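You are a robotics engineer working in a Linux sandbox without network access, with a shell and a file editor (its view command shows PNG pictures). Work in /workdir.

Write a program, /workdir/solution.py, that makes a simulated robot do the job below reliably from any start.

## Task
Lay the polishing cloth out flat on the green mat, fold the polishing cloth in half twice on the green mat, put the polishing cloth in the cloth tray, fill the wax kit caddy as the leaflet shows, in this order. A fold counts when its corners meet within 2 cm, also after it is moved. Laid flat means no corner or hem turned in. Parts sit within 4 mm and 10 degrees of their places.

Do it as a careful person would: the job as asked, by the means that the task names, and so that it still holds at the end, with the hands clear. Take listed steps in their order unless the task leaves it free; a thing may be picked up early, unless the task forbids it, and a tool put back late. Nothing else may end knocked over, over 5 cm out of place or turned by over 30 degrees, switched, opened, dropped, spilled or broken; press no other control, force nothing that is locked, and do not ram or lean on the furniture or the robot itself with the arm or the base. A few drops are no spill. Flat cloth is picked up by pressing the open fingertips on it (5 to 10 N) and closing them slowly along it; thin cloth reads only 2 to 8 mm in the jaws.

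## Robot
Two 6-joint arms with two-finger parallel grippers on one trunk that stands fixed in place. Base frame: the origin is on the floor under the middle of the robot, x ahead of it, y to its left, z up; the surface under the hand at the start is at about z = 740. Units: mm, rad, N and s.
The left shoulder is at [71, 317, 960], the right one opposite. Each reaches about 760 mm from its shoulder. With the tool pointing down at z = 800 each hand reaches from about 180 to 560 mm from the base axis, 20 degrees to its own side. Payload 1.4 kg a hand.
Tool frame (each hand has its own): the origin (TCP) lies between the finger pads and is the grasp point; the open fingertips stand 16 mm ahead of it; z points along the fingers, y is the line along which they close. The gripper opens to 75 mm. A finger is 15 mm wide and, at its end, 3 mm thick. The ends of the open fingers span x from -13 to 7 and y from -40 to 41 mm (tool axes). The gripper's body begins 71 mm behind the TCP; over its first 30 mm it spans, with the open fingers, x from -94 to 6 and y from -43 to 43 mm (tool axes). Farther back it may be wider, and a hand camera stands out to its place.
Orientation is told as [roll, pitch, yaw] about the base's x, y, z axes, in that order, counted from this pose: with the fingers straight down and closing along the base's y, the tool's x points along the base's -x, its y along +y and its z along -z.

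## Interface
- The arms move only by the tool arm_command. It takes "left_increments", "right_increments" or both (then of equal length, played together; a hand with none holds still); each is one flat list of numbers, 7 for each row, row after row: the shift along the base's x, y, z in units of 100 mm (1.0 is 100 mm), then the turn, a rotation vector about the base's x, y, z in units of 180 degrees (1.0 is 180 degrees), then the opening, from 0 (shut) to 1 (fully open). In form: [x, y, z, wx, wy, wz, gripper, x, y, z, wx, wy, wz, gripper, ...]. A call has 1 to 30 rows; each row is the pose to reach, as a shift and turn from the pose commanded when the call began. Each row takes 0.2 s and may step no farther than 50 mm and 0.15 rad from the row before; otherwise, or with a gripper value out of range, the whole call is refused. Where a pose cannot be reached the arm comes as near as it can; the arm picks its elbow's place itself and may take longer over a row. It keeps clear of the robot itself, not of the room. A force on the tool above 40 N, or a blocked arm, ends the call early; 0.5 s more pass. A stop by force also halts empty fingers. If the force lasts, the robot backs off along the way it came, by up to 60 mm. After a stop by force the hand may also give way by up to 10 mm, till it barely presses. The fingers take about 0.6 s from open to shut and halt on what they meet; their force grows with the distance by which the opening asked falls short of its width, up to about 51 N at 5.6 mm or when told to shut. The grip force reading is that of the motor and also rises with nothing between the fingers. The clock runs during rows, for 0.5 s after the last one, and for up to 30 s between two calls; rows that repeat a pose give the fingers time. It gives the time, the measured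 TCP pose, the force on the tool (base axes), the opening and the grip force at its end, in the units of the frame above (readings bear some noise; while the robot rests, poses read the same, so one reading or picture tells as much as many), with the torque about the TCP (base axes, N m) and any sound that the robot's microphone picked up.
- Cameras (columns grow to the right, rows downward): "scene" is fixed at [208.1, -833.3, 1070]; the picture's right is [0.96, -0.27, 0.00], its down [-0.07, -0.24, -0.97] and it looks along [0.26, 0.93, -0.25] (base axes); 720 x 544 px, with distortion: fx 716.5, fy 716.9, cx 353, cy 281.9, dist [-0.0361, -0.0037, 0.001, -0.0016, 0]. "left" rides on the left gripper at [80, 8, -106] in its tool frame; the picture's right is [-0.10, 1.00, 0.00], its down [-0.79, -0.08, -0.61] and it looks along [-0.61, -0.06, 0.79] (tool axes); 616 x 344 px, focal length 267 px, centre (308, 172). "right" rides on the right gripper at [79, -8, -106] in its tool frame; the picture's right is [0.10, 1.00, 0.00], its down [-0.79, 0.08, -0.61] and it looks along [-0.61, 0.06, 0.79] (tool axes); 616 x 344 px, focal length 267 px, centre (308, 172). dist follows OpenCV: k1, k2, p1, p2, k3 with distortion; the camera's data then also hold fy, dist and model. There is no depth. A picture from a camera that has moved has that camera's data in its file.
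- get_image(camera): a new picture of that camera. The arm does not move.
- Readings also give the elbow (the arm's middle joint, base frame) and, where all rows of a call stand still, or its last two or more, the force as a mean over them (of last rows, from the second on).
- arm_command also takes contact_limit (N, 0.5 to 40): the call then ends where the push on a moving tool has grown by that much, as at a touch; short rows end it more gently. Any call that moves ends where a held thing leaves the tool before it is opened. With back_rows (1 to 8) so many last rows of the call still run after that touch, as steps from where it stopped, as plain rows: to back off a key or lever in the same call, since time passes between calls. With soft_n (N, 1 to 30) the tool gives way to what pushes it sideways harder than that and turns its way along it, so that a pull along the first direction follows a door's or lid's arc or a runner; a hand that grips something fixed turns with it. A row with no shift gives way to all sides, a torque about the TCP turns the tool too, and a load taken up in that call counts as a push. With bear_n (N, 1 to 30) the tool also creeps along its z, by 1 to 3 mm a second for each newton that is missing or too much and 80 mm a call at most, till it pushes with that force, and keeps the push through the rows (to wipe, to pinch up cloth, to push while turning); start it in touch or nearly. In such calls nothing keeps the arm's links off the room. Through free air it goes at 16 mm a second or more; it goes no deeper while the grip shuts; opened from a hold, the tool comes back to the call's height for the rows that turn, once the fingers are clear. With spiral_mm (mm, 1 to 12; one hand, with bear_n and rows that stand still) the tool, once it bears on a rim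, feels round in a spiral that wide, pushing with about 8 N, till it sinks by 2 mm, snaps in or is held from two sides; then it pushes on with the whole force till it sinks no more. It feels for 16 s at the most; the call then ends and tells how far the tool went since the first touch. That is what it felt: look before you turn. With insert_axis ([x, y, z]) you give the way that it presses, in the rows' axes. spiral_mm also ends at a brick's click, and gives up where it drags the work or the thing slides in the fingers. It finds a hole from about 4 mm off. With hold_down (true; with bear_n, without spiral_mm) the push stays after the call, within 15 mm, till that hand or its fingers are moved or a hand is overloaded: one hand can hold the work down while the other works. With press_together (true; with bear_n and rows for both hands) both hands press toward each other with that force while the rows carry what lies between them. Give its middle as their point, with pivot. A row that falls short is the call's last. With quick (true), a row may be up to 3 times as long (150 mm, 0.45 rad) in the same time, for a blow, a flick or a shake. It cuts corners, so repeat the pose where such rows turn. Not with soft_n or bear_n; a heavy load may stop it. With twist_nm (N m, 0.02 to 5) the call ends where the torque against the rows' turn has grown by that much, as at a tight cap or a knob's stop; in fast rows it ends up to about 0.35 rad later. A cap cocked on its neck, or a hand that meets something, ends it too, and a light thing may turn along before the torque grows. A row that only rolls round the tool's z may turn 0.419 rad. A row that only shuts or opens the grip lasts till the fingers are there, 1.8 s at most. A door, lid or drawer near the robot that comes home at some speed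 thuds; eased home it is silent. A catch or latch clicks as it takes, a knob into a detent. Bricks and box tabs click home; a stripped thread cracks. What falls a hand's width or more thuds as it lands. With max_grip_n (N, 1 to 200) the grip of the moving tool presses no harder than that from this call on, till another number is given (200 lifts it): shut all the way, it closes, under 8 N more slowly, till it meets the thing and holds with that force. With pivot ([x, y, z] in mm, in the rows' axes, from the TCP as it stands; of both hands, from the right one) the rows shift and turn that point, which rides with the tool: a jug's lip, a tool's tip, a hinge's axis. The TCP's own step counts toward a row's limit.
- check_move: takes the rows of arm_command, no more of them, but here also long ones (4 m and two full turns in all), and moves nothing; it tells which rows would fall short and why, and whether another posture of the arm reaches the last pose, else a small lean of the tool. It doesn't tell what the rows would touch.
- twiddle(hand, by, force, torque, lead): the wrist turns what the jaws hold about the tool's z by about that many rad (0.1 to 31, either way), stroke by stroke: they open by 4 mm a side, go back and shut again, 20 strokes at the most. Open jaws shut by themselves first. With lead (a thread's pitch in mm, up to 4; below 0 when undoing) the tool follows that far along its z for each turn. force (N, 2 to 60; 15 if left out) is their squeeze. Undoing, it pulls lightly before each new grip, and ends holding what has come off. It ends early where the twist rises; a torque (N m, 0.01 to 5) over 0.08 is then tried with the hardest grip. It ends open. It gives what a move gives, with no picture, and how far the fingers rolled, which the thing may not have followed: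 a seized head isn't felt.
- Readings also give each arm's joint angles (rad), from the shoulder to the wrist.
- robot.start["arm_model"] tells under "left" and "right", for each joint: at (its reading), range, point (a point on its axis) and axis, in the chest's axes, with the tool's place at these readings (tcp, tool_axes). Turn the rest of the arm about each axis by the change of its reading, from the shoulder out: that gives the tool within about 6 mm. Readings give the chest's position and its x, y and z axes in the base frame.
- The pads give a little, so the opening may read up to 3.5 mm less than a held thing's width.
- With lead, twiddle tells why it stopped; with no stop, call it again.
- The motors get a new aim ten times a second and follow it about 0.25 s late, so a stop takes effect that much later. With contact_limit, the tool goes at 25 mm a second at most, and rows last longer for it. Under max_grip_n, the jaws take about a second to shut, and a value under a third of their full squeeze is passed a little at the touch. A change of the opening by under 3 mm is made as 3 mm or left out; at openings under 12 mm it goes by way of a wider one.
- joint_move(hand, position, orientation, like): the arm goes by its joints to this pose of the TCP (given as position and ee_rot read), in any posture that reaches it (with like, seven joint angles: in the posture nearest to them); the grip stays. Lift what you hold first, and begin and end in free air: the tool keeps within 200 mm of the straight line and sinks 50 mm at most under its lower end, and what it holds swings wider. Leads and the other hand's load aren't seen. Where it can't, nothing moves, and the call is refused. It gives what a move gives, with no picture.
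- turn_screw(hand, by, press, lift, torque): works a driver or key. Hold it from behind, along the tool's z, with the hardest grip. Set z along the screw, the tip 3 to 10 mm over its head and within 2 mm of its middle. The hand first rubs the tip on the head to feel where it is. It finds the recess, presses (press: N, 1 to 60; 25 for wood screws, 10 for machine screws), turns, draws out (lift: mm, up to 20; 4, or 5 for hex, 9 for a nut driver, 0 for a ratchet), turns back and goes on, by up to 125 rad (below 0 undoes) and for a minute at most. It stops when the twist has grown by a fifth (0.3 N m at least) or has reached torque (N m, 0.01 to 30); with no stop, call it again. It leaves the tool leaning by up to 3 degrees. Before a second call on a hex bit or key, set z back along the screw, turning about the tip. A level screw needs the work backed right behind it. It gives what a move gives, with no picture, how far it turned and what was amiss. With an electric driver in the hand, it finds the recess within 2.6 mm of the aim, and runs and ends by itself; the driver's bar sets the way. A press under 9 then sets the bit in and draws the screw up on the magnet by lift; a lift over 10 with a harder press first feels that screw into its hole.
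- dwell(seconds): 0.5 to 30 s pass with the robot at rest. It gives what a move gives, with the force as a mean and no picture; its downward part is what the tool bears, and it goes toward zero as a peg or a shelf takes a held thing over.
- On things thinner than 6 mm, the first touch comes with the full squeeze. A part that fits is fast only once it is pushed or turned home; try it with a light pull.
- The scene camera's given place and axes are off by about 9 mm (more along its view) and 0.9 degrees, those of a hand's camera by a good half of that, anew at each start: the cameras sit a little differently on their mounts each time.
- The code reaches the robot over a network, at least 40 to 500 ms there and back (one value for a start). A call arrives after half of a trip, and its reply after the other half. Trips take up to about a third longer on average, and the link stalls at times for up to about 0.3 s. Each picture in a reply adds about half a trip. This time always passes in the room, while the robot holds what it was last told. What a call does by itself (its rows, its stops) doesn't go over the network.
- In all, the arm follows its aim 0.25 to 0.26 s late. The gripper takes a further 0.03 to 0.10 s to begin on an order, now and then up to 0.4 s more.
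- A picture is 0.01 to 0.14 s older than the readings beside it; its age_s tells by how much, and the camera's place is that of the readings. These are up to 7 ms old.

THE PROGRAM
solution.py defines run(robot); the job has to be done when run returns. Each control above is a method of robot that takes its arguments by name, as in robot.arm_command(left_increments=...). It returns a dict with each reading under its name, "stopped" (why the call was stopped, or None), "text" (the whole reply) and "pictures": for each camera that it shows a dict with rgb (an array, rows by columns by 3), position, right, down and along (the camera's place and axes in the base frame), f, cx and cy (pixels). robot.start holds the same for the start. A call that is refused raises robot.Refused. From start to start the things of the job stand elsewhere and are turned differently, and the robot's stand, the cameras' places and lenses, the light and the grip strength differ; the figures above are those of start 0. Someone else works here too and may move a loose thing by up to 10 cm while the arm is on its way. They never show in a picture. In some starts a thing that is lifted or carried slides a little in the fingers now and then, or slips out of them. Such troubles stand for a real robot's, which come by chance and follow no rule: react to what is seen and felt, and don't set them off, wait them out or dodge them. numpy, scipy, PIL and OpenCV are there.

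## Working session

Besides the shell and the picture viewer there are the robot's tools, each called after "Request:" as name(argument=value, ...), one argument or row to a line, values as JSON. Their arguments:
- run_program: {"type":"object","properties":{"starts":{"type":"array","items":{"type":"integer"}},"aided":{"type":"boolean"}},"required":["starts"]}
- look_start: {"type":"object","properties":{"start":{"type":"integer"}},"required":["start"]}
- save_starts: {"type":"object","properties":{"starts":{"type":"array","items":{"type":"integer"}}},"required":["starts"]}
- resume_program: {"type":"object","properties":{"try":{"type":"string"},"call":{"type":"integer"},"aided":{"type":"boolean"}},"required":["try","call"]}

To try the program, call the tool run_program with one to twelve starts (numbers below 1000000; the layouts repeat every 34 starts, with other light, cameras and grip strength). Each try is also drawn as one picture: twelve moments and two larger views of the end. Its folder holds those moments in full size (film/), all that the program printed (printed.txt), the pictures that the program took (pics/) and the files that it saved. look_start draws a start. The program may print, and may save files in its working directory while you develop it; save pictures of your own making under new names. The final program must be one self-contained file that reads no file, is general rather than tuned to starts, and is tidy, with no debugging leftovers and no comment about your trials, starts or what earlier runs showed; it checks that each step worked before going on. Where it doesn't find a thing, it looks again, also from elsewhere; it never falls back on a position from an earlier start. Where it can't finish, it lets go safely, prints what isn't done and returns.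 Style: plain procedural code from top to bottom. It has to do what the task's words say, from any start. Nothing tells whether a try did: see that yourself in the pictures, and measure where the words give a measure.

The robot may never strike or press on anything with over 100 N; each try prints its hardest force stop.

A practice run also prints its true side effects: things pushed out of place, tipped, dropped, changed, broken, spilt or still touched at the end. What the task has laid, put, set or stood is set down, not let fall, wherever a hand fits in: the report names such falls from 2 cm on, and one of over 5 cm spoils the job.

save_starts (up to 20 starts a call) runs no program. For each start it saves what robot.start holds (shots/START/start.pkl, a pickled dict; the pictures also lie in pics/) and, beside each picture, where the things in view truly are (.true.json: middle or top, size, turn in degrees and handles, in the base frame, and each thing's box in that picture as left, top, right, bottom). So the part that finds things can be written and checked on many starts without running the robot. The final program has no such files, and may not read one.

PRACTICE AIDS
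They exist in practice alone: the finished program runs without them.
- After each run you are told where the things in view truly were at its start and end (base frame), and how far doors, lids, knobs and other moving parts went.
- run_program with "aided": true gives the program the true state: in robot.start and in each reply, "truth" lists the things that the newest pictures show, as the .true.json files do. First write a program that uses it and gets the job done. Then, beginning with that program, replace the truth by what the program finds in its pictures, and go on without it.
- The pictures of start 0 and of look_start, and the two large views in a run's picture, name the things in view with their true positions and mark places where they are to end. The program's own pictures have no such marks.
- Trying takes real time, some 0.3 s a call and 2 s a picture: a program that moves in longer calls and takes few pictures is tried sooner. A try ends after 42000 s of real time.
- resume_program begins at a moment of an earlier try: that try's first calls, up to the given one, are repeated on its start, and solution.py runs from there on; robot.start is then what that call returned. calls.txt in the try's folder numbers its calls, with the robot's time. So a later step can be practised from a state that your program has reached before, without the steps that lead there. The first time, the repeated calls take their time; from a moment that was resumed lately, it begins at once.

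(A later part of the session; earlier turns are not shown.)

```bash
cd /workdir; cat src/p1_model.py src/p2_motion.py
```

```text
"""Spread, fold and stow the polishing cloth, then fill the wax kit caddy.

Lengths are in mm and angles in rad, in the base frame. Poses are true poses: the errors of
the arms and of the hand cameras are estimated from the mat, the caddy and the fingertips.
"""
import itertools
import pickle, time  #DEV

import cv2
import numpy as np
from scipy.ndimage import gaussian_filter1d, maximum_filter1d, minimum_filter1d
from scipy.optimize import least_squares
from scipy.spatial.transform import Rotation

DEG = np.pi / 180
UP = np.array([0.0, 0.0, 1.0])
HANDS = ("left", "right")
OTHER = {"left": "right", "right": "left"}

# The robot.
SHOULDER = {"left": np.array([60.0, 300.0, 960.0]), "right": np.array([60.0, -300.0, 960.0])}
UPPER_ARM, FOREARM, FOREARM_BEND = 264.0, np.hypot(245, 60), np.arctan2(60, 245)
WRIST_TO_TCP = np.array([44.0, 0.0, 166.3])
TOOL_DOWN = np.diag([-1.0, 1.0, -1.0])
JOINT_LOW = np.array([-2.5, -1.536, 0.035, -1.536, -1.536, -2.059])
JOINT_HIGH = np.array([2.5, 2.059, 3.054, 1.536, 1.536, 2.059])
LINK_MASS = np.array([0.15, 1.47, 0.98, 0.47, 0.4, 0.7])
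STIFFNESS = np.array([80.0, 80, 80, 10, 10, 10])
FRICTION_LAG = np.array([0.22, 0.42, 0.55, 0.40, 0.45, 0.40]) * DEG
GEAR_PLAY = np.array([0.15, 0.04, 0.02, 0.02, 0.07, 0.05]) * DEG
EXTRA_TILTS = np.arange(-60, 96, 2.5) * DEG
FULL_OPENING = 75.0
TIP_AHEAD = 16.0
# A finger from its tip on: z in the tool frame, x of its curved back, its thickness.
FINGER_PROFILE = np.array([[16, -6.5, 3], [5, -15, 4.6], [-5, -22.3, 6.5], [-12, -26, 8.2], [-26, -36, 14],
                           [-40, -49, 20], [-52, -66, 23], [-63, -94, 24]])

# Errors of one arm: joint offsets, sag per N m, play under gravity, shift and lean of its
# foot, shift and turn of its camera. Both arms, the mat and the caddy share one estimate.
OFFSET, SAG, PLAY = slice(0, 6), slice(6, 12), slice(12, 18)
SHIFT, LEAN, CAMERA_SHIFT, CAMERA_TURN = slice(18, 21), slice(21, 24), slice(24, 27), slice(27, 30)
ERROR_MEAN = np.r_[np.zeros(6), np.array([0, .03, .1, .2, 0, 0, 0, 0, 0, .1, .1, .35]) * DEG, np.zeros(12)]
ERROR_SPREAD = np.r_[np.array([.7, 1, 1.5, 2, 2, 2.5, 0, .1, .15, .4, .3, 0, 0, .05, .08, .2, .15, .3]) * DEG,
                     7, 3, 3, .3 * DEG, .6 * DEG, 0, 3.5, 3.5, 3.5, np.full(3, .45 * DEG)]
SLOTS = {"left": slice(0, 30), "right": slice(30, 60), "mat": slice(60, 63), "caddy": slice(63, 66)}

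# The things of the job.
TABLE_Z, MAT_Z = 740.0, 743.0
MAT_HALF = np.array([180.0, 210.0])
SHORT, LONG, DIAGONAL = 300.0, 360.0, 469.0
PINCH_PUSH, BRUSH_PUSH, RIDGE_OPENING = 8.0, 5.0, 48.0
TIP_INSET, FLAP, EDGE = 30.0, 14.0, 11.0

state = {}


class GiveUp(Exception):
    """The job cannot be carried on."""


def log(*words):  #DEV
    with np.printoptions(precision=1, suppress=True, linewidth=200), open("log.txt", "a") as f:  #DEV
        print("%6.1f %5d" % (state["reading"]["time_s"], time.time() - state["t0"]), *words, file=f)  #DEV


# ---------------------------------------------------------------- geometry

def turn(axis, angle):
    """Rotation matrices about the x (0), y (1) or z (2) axis."""
    angle = np.asarray(angle, float)
    matrix = np.zeros(angle.shape + (3, 3))
    i, j = (axis + 1) % 3, (axis + 2) % 3
    matrix[..., axis, axis] = 1
    matrix[..., i, i] = matrix[..., j, j] = np.cos(angle)
    matrix[..., j, i] = np.sin(angle)
    matrix[..., i, j] = -np.sin(angle)
    return matrix


def spun(vector):
    return Rotation.from_rotvec(vector).as_matrix()


def turn_between(first, second):
    return Rotation.from_matrix(second @ first.T).as_rotvec()


def apply(matrix, vector):
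    return np.einsum("...ij,...j->...i", matrix, vector)


def length(vector):
    return np.linalg.norm(vector, axis=-1)


def unit(vector):
    vector = np.asarray(vector, float)
    return vector / (length(vector)[..., None] + 1e-9)


def bearing(vector):
    return np.arctan2(vector[..., 1], vector[..., 0])


def heading(angle):
    return np.stack([np.cos(angle), np.sin(angle)], -1)


def wrapped(angle):
    return (angle + np.pi) % (2 * np.pi) - np.pi


def across(vector):
    return np.stack([-vector[..., 1], vector[..., 0]], -1)


def at_height(xy, z):
    xy = np.asarray(xy, float)[..., :2]
    return np.concatenate([xy, np.broadcast_to(np.asarray(z, float)[..., None], xy.shape[:-1] + (1,))], -1)


def combinations(*choices):
    """One flat array for each argument, together holding every combination."""
    return [grid.ravel() for grid in np.meshgrid(*choices, indexing="ij")]


def tool_turn(yaw, tilt=0.0, side=0.0, spin=0.0):
    """Tool axes: fingers down and facing yaw, then tilted forward, to the side, and spun."""
    return turn(2, yaw) @ turn(1, -np.asarray(tilt)) @ turn(0, side) @ turn(2, spin) @ TOOL_DOWN


# ---------------------------------------------------------------- arm model

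def chain(hand, q):
    """Joint places, joint axes, TCP and tool axes of a flawless arm."""
    frame = turn(2, q[..., 0])
    place = SHOULDER[hand] + np.zeros(q.shape[:-1] + (3,))
    places, axes = [place], [frame[..., 2]]
    steps = (((20, 0, 0), 1, 0), ((0, 0, UPPER_ARM), 1, np.pi / 2), ((245, 0, 60), 1, np.pi / 2),
             ((0, 0, -74), 0, 0), ((0, 0, 0), 2, 0))
    for joint, (link, axis, zero) in enumerate(steps, 1):
        place = place + frame @ np.array(link, float)
        frame = frame @ turn(axis, q[..., joint] - zero)
        places.append(place)
        axes.append(frame[..., axis])
    frame = frame @ TOOL_DOWN
    return np.stack(places, -2), np.stack(axes, -2), place + frame @ WRIST_TO_TCP, frame


def solve_chain(hand, position, axes):
    """Joint angles of a flawless arm; not a number where the pose is too far."""
    wrist = position - axes @ WRIST_TO_TCP - SHOULDER[hand]
    swing = bearing(wrist)
    rest = turn(2, -swing) @ axes @ TOOL_DOWN
    pitch = np.arctan2(rest[..., 0, 2], rest[..., 2, 2])
    out = length(wrist[..., :2]) - 20 + 74 * np.sin(pitch)
    up = wrist[..., 2] + 74 * np.cos(pitch)
    span = np.hypot(out, up)
    with np.errstate(invalid="ignore"):
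        shoulder = np.arctan2(out, up) - np.arccos((UPPER_ARM ** 2 + span ** 2 - FOREARM ** 2) / (2 * UPPER_ARM * span))
        elbow = np.arccos((span ** 2 - UPPER_ARM ** 2 - FOREARM ** 2) / (2 * UPPER_ARM * FOREARM)) + FOREARM_BEND
    return np.stack([swing, shoulder, elbow, pitch - shoulder - elbow + np.pi,
                     -np.arcsin(np.clip(rest[..., 1, 2], -1, 1)), np.arctan2(rest[..., 1, 0], rest[..., 1, 1])], -1)


def gravity_torque(hand, q):
    places, axes, _, tool = chain(hand, q)
    centres = (places + np.concatenate([places[..., 1:, :], places[..., 5:, :]], -2)) / 2
    centres[..., 5, :] += tool @ np.array([5.0, 0.0, 70.0])
    weight = 9.81e-3 * LINK_MASS[:, None]
    moment = np.flip(np.cumsum(np.flip(weight * centres, -2), -2), -2) - np.cumsum(weight[::-1], 0)[::-1] * places
    return np.sum(np.cross(UP, moment) * axes, -1)


def yielding(hand, q, force):
    """How far the motors' aims lie beyond q when the fingertips push with this force."""
    places, axes, position, tool = chain(hand, q)
    tips = position + TIP_AHEAD * tool[..., 2]
    return 1e-3 * np.cross(axes, tips[..., None, :] - places) @ force / STIFFNESS


def errors_of(name):
    return state["estimate"][SLOTS[name]]


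def joint_error(hand, q):
    errors, torque = errors_of(hand), gravity_torque(hand, q)
    return errors[OFFSET] + errors[SAG] * torque + errors[PLAY] * np.tanh(torque / 0.05)


def true_pose(hand, q, sense=0.0):
    """Where the tool is when the motors read q; sense is the way that each joint last went."""
    errors = errors_of(hand)
    _, _, position, axes = chain(hand, q + joint_error(hand, q) - GEAR_PLAY * sense)
    lean = spun(errors[LEAN])
    return SHOULDER[hand] + errors[SHIFT] + (position - SHOULDER[hand]) @ lean.T, lean @ axes


def motor_angles(hand, position, axes):
    errors = errors_of(hand)
    lean = spun(errors[LEAN])
    q = solve_chain(hand, SHOULDER[hand] + (position - SHOULDER[hand] - errors[SHIFT]) @ lean, lean.T @ axes)
    return q - joint_error(hand, q - errors[OFFSET])


def slack(q):
    """How far the joints are from their ends and the arm from being stretched; below 0 is out of reach."""
    ends = np.minimum(q - JOINT_LOW, JOINT_HIGH - q).min(-1) - 0.035
    return np.nan_to_num(np.minimum(ends, (q[..., 2] - FOREARM_BEND - 0.3) / 2), nan=-1.0)


def camera_pose(hand, position, axes):
    errors, (place, turned) = errors_of(hand), state["mount"][hand]
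    return position + axes @ (place + errors[CAMERA_SHIFT]), axes @ spun(errors[CAMERA_TURN]) @ turned


def read_angles(hand):
    angles, sign = state["reading"][hand + "_joint angles"], 1 if hand == "left" else -1
    return np.array([-sign * angles[0], angles[1], angles[3], angles[4], sign * (angles[5] - np.pi / 2), sign * angles[6]])


def read_sense(hand):
    return np.tanh((state["aim"][hand] - read_angles(hand)) / 0.004)


def tool_pose(hand):
    return true_pose(hand, read_angles(hand), read_sense(hand))


def jaw_width(hand):
    return state["reading"][hand + "_grip_width"]


def wake(robot):
    """Take over the start readings; nothing is known yet of the room."""
    state.clear()
    state.update(robot=robot, reading=robot.start, aim={}, goal={}, sense={}, push={}, grip={}, mount={}, lens={},
                 holding={}, parts={}, fixtures={}, pictures=[])
    state["t0"] = time.time()  #DEV
    state["estimate"] = np.r_[ERROR_MEAN, ERROR_MEAN, np.zeros(6)]
    state["doubt"] = np.diag(np.r_[ERROR_SPREAD, ERROR_SPREAD, np.zeros(6)] ** 2)
    for hand in HANDS:
        q, picture = read_angles(hand), robot.start["pictures"][hand]
        _, _, position, axes = chain(hand, q)
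        state["aim"][hand], state["goal"][hand], state["sense"][hand], state["push"][hand] = q, q, np.zeros(6), np.zeros(3)
        state["grip"][hand] = jaw_width(hand)
        state["mount"][hand] = (axes.T @ (picture["position"] - position), axes.T @ given_axes(picture))
        state["lens"][hand] = (picture["f"], np.array([picture["cx"], picture["cy"]]), picture["rgb"].shape[1::-1])


def given_axes(picture):
    return Rotation.from_matrix(np.array([picture["right"], picture["down"], picture["along"]]).T).as_matrix()


# ---------------------------------------------------------------- clearance

def hand_points(opening):
    """Points on the fingers, the gripper's body and the camera's stick, in the tool frame."""
    points = []
    for z, back, thick in FINGER_PROFILE:
        for x, side in itertools.product(np.linspace(6, back, 2 + int(6 - back) // 22), (-1, 1)):
            points += [(x, side * opening / 2, z), (x, side * (opening / 2 + thick * (1 - (6 - x) / 170)), z)]
    points += itertools.product((-94, -69, -44, -19, 6), (-47, -24, 0, 24, 47), (-71, -98))
    points += [(x, 0, -112) for x in (20, 40, 60)]
    points += itertools.product((70, 102), (-19, 19), (-98, -128))
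    return np.array(points, float)


def arm_balls(hand, q):
    """Centres and radii of balls that cover the wrist and the two long links."""
    places, _, position, axes = chain(hand, q + errors_of(hand)[OFFSET])
    shoulder, elbow, knuckle, wrist = (places[..., k, :] for k in (1, 2, 3, 4))
    centres = [wrist + axes[..., 2] * 40, wrist, (wrist + knuckle) / 2, knuckle]
    centres += [elbow + (knuckle - elbow) * k / 4 for k in range(4)] + [(shoulder + elbow) / 2]
    return np.stack(centres, -2) + errors_of(hand)[SHIFT], np.array([36, 52, 52, 42, 45, 40, 40, 40, 45.0])


def box_distance(points, box):
    centre, axes, half = box
    beyond = np.abs((points - centre) @ axes) - half
    return length(np.maximum(beyond, 0)) + np.minimum(beyond.max(-1), 0)


def post_distance(points, xy, radius, top):
    out, up = length(points[..., :2] - xy) - radius, points[..., 2] - top
    return np.hypot(np.maximum(out, 0), np.maximum(up, 0)) + np.minimum(np.maximum(out, up), 0)


def room_distance(points, ignore=()):
    """Distance from points to the nearest thing that stands on the table or belongs to the robot's trunk."""
    nearest = box_distance(points, (np.array([-20.0, 0, 875]), np.eye(3), np.array([150.0, 400, 45])))
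    nearest = np.minimum(nearest, box_distance(points, (np.array([0.0, 0, 840]), np.eye(3), np.array([170.0, 170, 80]))))
    nearest = np.minimum(nearest, post_distance(points, np.array([-40.0, 0]), 60, 1700))
    for name, box in state["fixtures"].items():
        if name not in ignore:
            nearest = np.minimum(nearest, box_distance(points, box))
    for name, part in state["parts"].items():
        if name not in ignore:
            for radius, height in part["shape"]:
                nearest = np.minimum(nearest, post_distance(points, part["xy"], radius, part["foot"] + height))
    return nearest


def clearance(hand, q, opening, ignore=(), other=None):
    """Least gap between an arm at q and the room or the other arm; the fingertips may touch the table."""
    position, axes = true_pose(hand, q)
    model = hand_points(opening)
    points = position[..., None, :] + model @ np.swapaxes(axes, -1, -2)
    centres, radii = arm_balls(hand, q)
    gap = np.minimum(room_distance(points, ignore).min(-1), (room_distance(centres[..., :8, :], ignore) - radii[:8]).min(-1))
    gap = np.minimum(gap, points[..., model[:, 2] < -30, 2].min(-1) - TABLE_Z)
    if "arm" not in ignore:
        other = state["goal"][OTHER[hand]] if other is None else other
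        gap = np.minimum(gap, arms_gap(hand, q, other))
    return np.nan_to_num(gap, nan=-99.0)


def padded_balls(hand, q):
    """Centres and radii of balls that cover an arm and its hand, with the margin that the robot keeps by itself."""
    pairs = np.array([[0, 12, -2, 22], [-15, 18, -30, 30], [-48, 20, -56, 34], [-10, 20, -58, 32], [-72, 22, -85, 38], [-22, 22, -85, 38]], float)
    hand_balls = np.vstack([pairs, pairs * (1, -1, 1, 1), [[45, 0, -112, 23], [86, 0, -112, 36]]])
    centres, radii = arm_balls(hand, q)
    position, axes = true_pose(hand, q)
    return (np.concatenate([centres, position[..., None, :] + hand_balls[:, :3] @ np.swapaxes(axes, -1, -2)], -2),
            np.r_[radii + (15, 19, 19, 22, 33, 22, 22, 22, 25), hand_balls[:, 3]])


def arms_gap(hand, q, other):
    """Least gap between this arm at q and the other one at its angles."""
    (mine, my_radii), (theirs, their_radii) = padded_balls(hand, q), padded_balls(OTHER[hand], other)
    squares = np.sum(mine ** 2, -1)[..., :, None] + np.sum(theirs ** 2, -1)[..., None, :] - 2 * mine @ np.swapaxes(theirs, -1, -2)
    return (np.sqrt(np.abs(squares)) - my_radii[:, None] - their_radii).min((-1, -2))


# ---------------------------------------------------------------- motion

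def goal_pose(hand):
    return true_pose(hand, state["goal"][hand])


def straight(first, second, count):
    """Poses on the line from one pose to another, without the first."""
    share = np.arange(1, count + 1)[:, None] / count
    return first[0] + share * (second[0] - first[0]), spun(share * turn_between(first[1], second[1])) @ first[1]
< truncated lines 345-347 >
...tion, axes, step):
    first = true_pose(hand, start)
    count = max(length(position - first[0]) / step, length(turn_between(first[1], axes)) / min(0.12, step / 120))
    return motor_angles(hand, *straight(first, (position, axes), int(np.ceil(count + 1e-6))))


def joint_rows(hand, start, end, step):
    shares = np.linspace(0, 1, 41)
    effort = np.r_[0, np.cumsum(row_effort(hand, start + shares[:, None] * (end - start), step, 0.12) + 1e-9)]
    shares = np.interp(np.linspace(0, effort[-1], int(np.ceil(effort[-1])) + 1)[1:], effort, shares)
    return start + shares[:, None] * (end - start)


def play(paths, grips=None, rest=0, push=0.0, drag=(0.0, 0.0), **options):
    """Run rows of motor angles, for one hand or both. Tells whether all were carried out.

    The fingertips press down with push, and sideways with drag times as much.
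    """
    grips = grips or {}
    count = rest + max([len(rows) for rows in paths.values()] + [np.size(grip) for grip in grips.values()])
    tracks, pieces = {}, np.ones(count, int)
    for hand in set(paths) | set(grips):
        rows, grip = np.reshape(paths.get(hand, state["goal"][hand]), (-1, 6)), np.atleast_1d(grips.get(hand, state["grip"][hand]))
        if np.isnan(rows).any():
            raise GiveUp("a pose is out of reach")
        aims = motor_aims(hand, prolonged(rows, count), np.outer(prolonged(np.atleast_1d(push), count), np.r_[drag, -1]))
        tracks[hand] = aims, prolonged(grip, count)
        fine = row_effort(hand, between(aims, np.arange(4 * count + 1) / 4), 46.0, 0.138).reshape(count, 4)
        pieces = np.maximum(pieces, np.ceil(4 * fine.max(1)).astype(int))
    marks = np.concatenate([row + np.arange(1, number + 1) / number for row, number in enumerate(pieces)])
    for begin in range(0, len(marks), 30):
        increments = {}
        for hand, (aims, grip) in tracks.items():
            chunk = marks[begin:begin + 30]
            increments[hand + "_increments"] = to_increments(hand, between(aims, chunk), grip[np.ceil(chunk - 1e-9).astype(int) - 1])
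        reading = state["reading"] = state["robot"].arm_command(**increments, **options)
        state.setdefault("calls", []).append(({hand: state["aim"][hand].copy() for hand in HANDS}, {k: v for k, v in reading.items() if k != "pictures"}, options))  #DEV
        for hand in tracks:  #DEV
            log(" ", hand, len(increments[hand + "_increments"]) // 7, "rows to", goal_pose(hand)[0], "off", tool_pose(hand)[0] - goal_pose(hand)[0], "F", reading[hand + "_force"], "w", jaw_width(hand), reading["stopped"] or "", [(k, v) for k, v in reading.items() if not k.startswith(("left_", "right_", "chest", "time", "text", "pictures", "stopped", "truth", "left joints", "right joints", "stops so far"))] or "")  #DEV
        if reading["stopped"] or any("out of reach" in key for key in reading):
            log("  TEXT", [line for line in reading["text"].splitlines() if not line.startswith(("left_", "right_", "chest", "time", "left joints", "right joints"))])  #DEV
            for hand in tracks:
                state["goal"][hand] = state["aim"][hand] = read_angles(hand)
                state["sense"][hand], state["push"][hand] = np.zeros(6), np.zeros(3)
            return False
    return True


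def between(rows, marks):
    return np.stack([np.interp(marks, np.arange(len(rows)), column) for column in rows.T], -1)


def prolonged(rows, count):
    return rows[np.minimum(np.arange(count), len(rows) - 1)]


def row_effort(hand, rows, step, swing):
    """The steps from row to row, as shares of the longest allowed shift or turn."""
    _, _, positions, axes = chain(hand, rows)
    turns = Rotation.from_matrix(axes[1:] @ np.swapaxes(axes[:-1], 1, 2)).magnitude()
    return np.maximum(length(np.diff(positions, axis=0)) / step, turns / swing)


def motor_aims(hand, rows, pushes):
    """The aims for the motors, from the present one on: each joint is led by as much as friction and the push hold it back."""
    aims = [state["aim"][hand]]
    for q, push in zip(rows, pushes):
        changed = np.any(q != state["goal"][hand]) or np.any(push != state["push"][hand])
        state["sense"][hand] = np.clip(state["sense"][hand] + (q - state["goal"][hand]) / 0.003, -1, 1)
        state["goal"][hand], state["push"][hand] = q, push
        aims.append(q + FRICTION_LAG * state["sense"][hand] + yielding(hand, q, push) if changed else aims[-1])
    return np.array(aims)


def to_increments(hand, aims, grips):
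    _, _, origin, origin_axes = chain(hand, state["aim"][hand])
    _, _, positions, axes = chain(hand, aims)
    state["aim"][hand], state["grip"][hand] = aims[-1], grips[-1]
    rows = np.c_[(positions - origin) / 100, turn_between(origin_axes, axes) / np.pi, np.clip(np.divide(grips, FULL_OPENING), 0, 1)]
    return rows.ravel().tolist()


def slide(hand, position, axes=None, step=25.0, grip=None, **options):
    """Move the tool on a straight line."""
    axes = goal_pose(hand)[1] if axes is None else axes
    rows = line_rows(hand, state["goal"][hand], np.asarray(position, float), axes, step)
    return play({hand: rows}, None if grip is None else {hand: grip}, **options)


def settle(hands, within=1.5, tries=2):
    """Push the joints that friction has left short of their goal."""
    for _ in range(tries):
        increments = {}
        for hand in hands:
            if length(tool_pose(hand)[0] - goal_pose(hand)[0]) > within:
                q, aim = read_angles(hand), state["aim"][hand]
                missing = state["goal"][hand] + GEAR_PLAY * read_sense(hand) - q
                way = np.sign(missing)
                pushed = q + missing + way * np.maximum(FRICTION_LAG * 0.8, way * (aim - q))
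                pushed = np.where(np.abs(missing) > 0.1 * DEG, pushed, aim)
                pushed = state["goal"][hand] + np.clip(pushed - state["goal"][hand], -2 * DEG, 2 * DEG)
                increments[hand + "_increments"] = to_increments(hand, pushed[None], [state["grip"][hand]])
        if not increments:
            return
        state["reading"] = state["robot"].arm_command(**increments)
        log("  settle", [tool_pose(hand)[0] - goal_pose(hand)[0] for hand in hands])  #DEV


def raised(hand, q, rise, retreat):
    """The posture that holds the tool higher and nearer, tilted outward as far as the wrist needs; or None."""
    position, axes = true_pose(hand, q)
    outward = np.array([np.cos(q[0]), np.sin(q[0]), 0.0])
    tilt, back = combinations(np.arange(0, 70, 6) * DEG, np.array([0.0, 25, 50, -25]))
    options = motor_angles(hand, position + rise * UP - (back[:, None] + retreat) * outward, spun(tilt[:, None] * np.cross(outward, UP)) @ axes)
    cost = np.where(slack(options) > 0.01, tilt + np.abs(back) / 60, np.inf)
    return options[np.argmin(cost)] if np.isfinite(cost.min()) else None


def route(hand, end, opening, ignore=(), step=42.0, load=None):
    """Rows to a posture that keep clear of the room: direct if possible, else over the top."""
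    start = state["goal"][hand]

    def gaps(rows):
        gap = clearance(hand, rows, opening, ignore)
        position, axes = true_pose(hand, rows)
        gap = np.minimum(gap, position[:, 2] - MAT_Z)
        if load is not None:
            points = position[:, None] + load @ np.swapaxes(axes, 1, 2)
            gap = np.minimum(gap, np.minimum(room_distance(points, ignore), points[..., 2] - TABLE_Z).min(-1))
        return gap

    first, last = gaps(np.array([start, end]))
    best, best_score = None, -np.inf
    for away, toward in sorted(itertools.product(((0, 0), (50, 0), (110, 0), (30, 65), (180, 0)), repeat=2), key=np.sum):
        stops = [start, raised(hand, start, *away) if any(away) else start, raised(hand, end, *toward) if any(toward) else end, end]
        if any(stop is None for stop in stops):
            continue
        legs = [(a, b) for a, b in zip(stops, stops[1:]) if a is not b]
        fine = np.vstack([joint_rows(hand, a, b, 14.0) for a, b in legs])
        way = np.cumsum(length(np.diff(true_pose(hand, np.vstack([start, fine]))[0], axis=0)))
        wanted = np.minimum(25, np.minimum(first - 2 + 0.2 * way, last - 2 + 0.2 * (way[-1] - way)))
        score = (gaps(fine) - wanted).min()
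        if score > best_score:
            best, best_score = legs, score
        if score >= 0:
            break
    if best_score < -15:
        return None
    return np.vstack([joint_rows(hand, a, b, step) for a, b in best])


def leaning(hand, position, axes):
    """Tilt, side tilt and spin of the tool, counted from the way that the arm reaches; the spin within the wrist's range."""
    rest = turn(2, -bearing(position - SHOULDER[hand])) @ axes @ TOOL_DOWN
    return np.stack([-np.arctan2(rest[..., 0, 2], rest[..., 2, 2]), -np.arcsin(rest[..., 1, 2]),
                     np.clip(np.arctan2(rest[..., 1, 0], rest[..., 1, 1]), -1.85, 1.85)], -1)


def tilted_postures(hand, positions, leanings, ignore=()):
    """For each position the postures with that leaning and any further tilt, and what each of them costs."""
    tilt, side, spin = leanings.T[..., None]
    options = motor_angles(hand, positions[:, None], tool_turn(bearing(positions - SHOULDER[hand])[:, None], tilt + EXTRA_TILTS, side, spin))
    usable = (slack(options) > 0) & (np.abs(tilt + EXTRA_TILTS) < 40 * DEG + (positions[:, 2:] - MAT_Z - 20) / 200)
    gap = np.zeros(usable.shape)
    gap[usable] = clearance(hand, options[usable], 10.0, ("arm", *ignore))
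    return options, np.where(gap > 0, EXTRA_TILTS ** 2 + (np.maximum(20 - gap, 0) / 10) ** 2, np.inf)


def carry_rows(hand, positions, axes, ignore=()):
    """Rows that take the TCP through the positions and end with these axes, tilted outward as far as the arm needs.

    A position that cannot be held is drawn toward the middle of the arm's range.
    """
    leanings = np.linspace(leaning(hand, *goal_pose(hand)), leaning(hand, positions[-1], axes), len(positions) + 1)[1:]
    options, cost = tilted_postures(hand, positions, leanings, ignore)
    for _ in range(20):
        beyond = ~np.isfinite(cost.min(1))
        if not beyond.any():
            break
        log("BEYOND", hand, positions[beyond].round().tolist())  #DEV
        easy = SHOULDER[hand] + at_height(380 * unit((positions - SHOULDER[hand])[:, :2]), -60)
        positions = positions + 8 * beyond[:, None] * unit(easy - positions)
        options[beyond], cost[beyond] = tilted_postures(hand, positions[beyond], leanings[beyond], ignore)
    else:
        raise GiveUp("the %s hand cannot carry the cloth that way" % hand)
    cost[-1] *= 20
    jump = 16 * (EXTRA_TILTS[:, None] - EXTRA_TILTS) ** 2
    total, came_from = 16 * EXTRA_TILTS ** 2 + cost[0], []
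    for row_cost in cost[1:]:
        came_from.append(np.argmin(total + jump, 1))
        total = np.min(total + jump, 1) + row_cost
    chosen = [int(np.argmin(total))]
    for links in came_from[::-1]:
        chosen.append(links[chosen[-1]])
    return options[np.arange(len(positions)), chosen[::-1]]


def parted(paths, ignore):
    """Both arms' rows with the tools leant so that the arms keep a gap; the TCPs go the same way."""
    poses = {hand: true_pose(hand, rows) for hand, rows in paths.items()}
    blend = np.maximum(1 - np.abs(np.linspace(0, 5, len(paths["left"]) + 1)[1:, None] - np.arange(1, 6)), 0)
    best, random = np.zeros((2, 5, 3)), np.random.default_rng(0)
    for spread in np.geomspace(0.25, 0.04, 30):
        trials = best + spread * random.normal(size=(24, 2, 5, 3)) * (random.random((24, 2, 5, 1)) < 0.35)
        trials[0] = best
        rows, cost = {}, 0.0
        for hand, lean in zip(HANDS, np.moveaxis(blend @ trials, 1, 0)):
            rows[hand] = motor_angles(hand, poses[hand][0], spun(lean.reshape(-1, 3)).reshape(lean.shape + (3,)) @ poses[hand][1])
            cost = cost + length(lean) ** 2 + 1000 * np.maximum(-slack(rows[hand]), 0)
            cost = cost + (np.maximum(12 - clearance(hand, rows[hand], 10.0, ("arm", *ignore)), 0) / 7) ** 2
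        cost = cost + (np.maximum(18 - arms_gap("left", rows["left"], rows["right"]), 0) / 7) ** 2
        chosen = np.argmin(np.nan_to_num(cost.sum(1), nan=np.inf))
        best = trials[chosen]
    return {hand: rows[hand][chosen] for hand in HANDS}


def carry(ways, step, axes=None, ignore=()):
    """Take one hand or both along their points, in step with each other, and on again if a slip ends the call."""
    ways = {hand: np.vstack([goal_pose(hand)[0], way]) for hand, way in ways.items()}
    legs = np.max([length(np.diff(way, axis=0)) for way in ways.values()], 0)
    along = np.r_[0, np.cumsum(legs + 1e-6)]
    marks = np.linspace(0, along[-1], int(np.ceil(along[-1] / step)) + 1)[1:]
    courses = {hand: (np.stack([np.interp(marks, along, column) for column in way.T], -1), axes[hand] if axes else goal_pose(hand)[1])
               for hand, way in ways.items()}
    paths = {hand: carry_rows(hand, *course, ignore) for hand, course in courses.items()}
    if len(paths) == 2 and arms_gap("left", paths["left"], paths["right"]).min() < 12:
        paths = parted(paths, ignore)
    if len(paths) == 2:  #DEV
        log("GAP", int(arms_gap("left", paths["left"], paths["right"]).min()))  #DEV
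    for _ in range(3):
        if play(paths):
            return True
        if "left the tool" not in str(state["reading"]["stopped"]):
            break
        reached = np.argmin(sum(length(rows - state["goal"][hand]) for hand, rows in paths.items()))
        paths = {hand: rows[reached:] for hand, rows in paths.items()}
    return False


def within_reach(points, axes, way, most=240):
    """The least shift along a way after which each hand can hold its point, with a little to spare; or None."""
    for shift in sorted(np.arange(-most, most + 1, 10.0), key=abs):
        for hand, point in points.items():
            positions = point + np.outer([shift - 6, shift + 6], at_height(way, 0))
            if not np.isfinite(tilted_postures(hand, positions, leaning(hand, positions, axes[hand]))[1].min(1)).all():
                break
        else:
            return shift
    return None


def travel(hand, end, grip=None, ignore=(), step=42.0, load=None):
    """Go to a posture through free air."""
    opening = state["grip"][hand] if grip is None else grip
    rows = route(hand, end, max(opening, jaw_width(hand)), ignore, step, load)
    if rows is None and OTHER[hand] not in state["holding"]:
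        park(OTHER[hand])
        rows = route(hand, end, max(opening, jaw_width(hand)), ignore, step, load)
    if rows is None:
        raise GiveUp("there is no free way for the %s arm" % hand)
    return play({hand: rows}, {hand: opening})


def park(hand):
    """Fold an arm away, high up on its own side."""
    sign = 1 if hand == "left" else -1
    q = np.array([sign * 0.75, -0.15, 1.65, 1.35, 0.0, 0.0])
    if np.abs(state["goal"][hand] - q).max() > 0.05:
        rows = route(hand, q, jaw_width(hand))
        if rows is not None:
            play({hand: rows})
```

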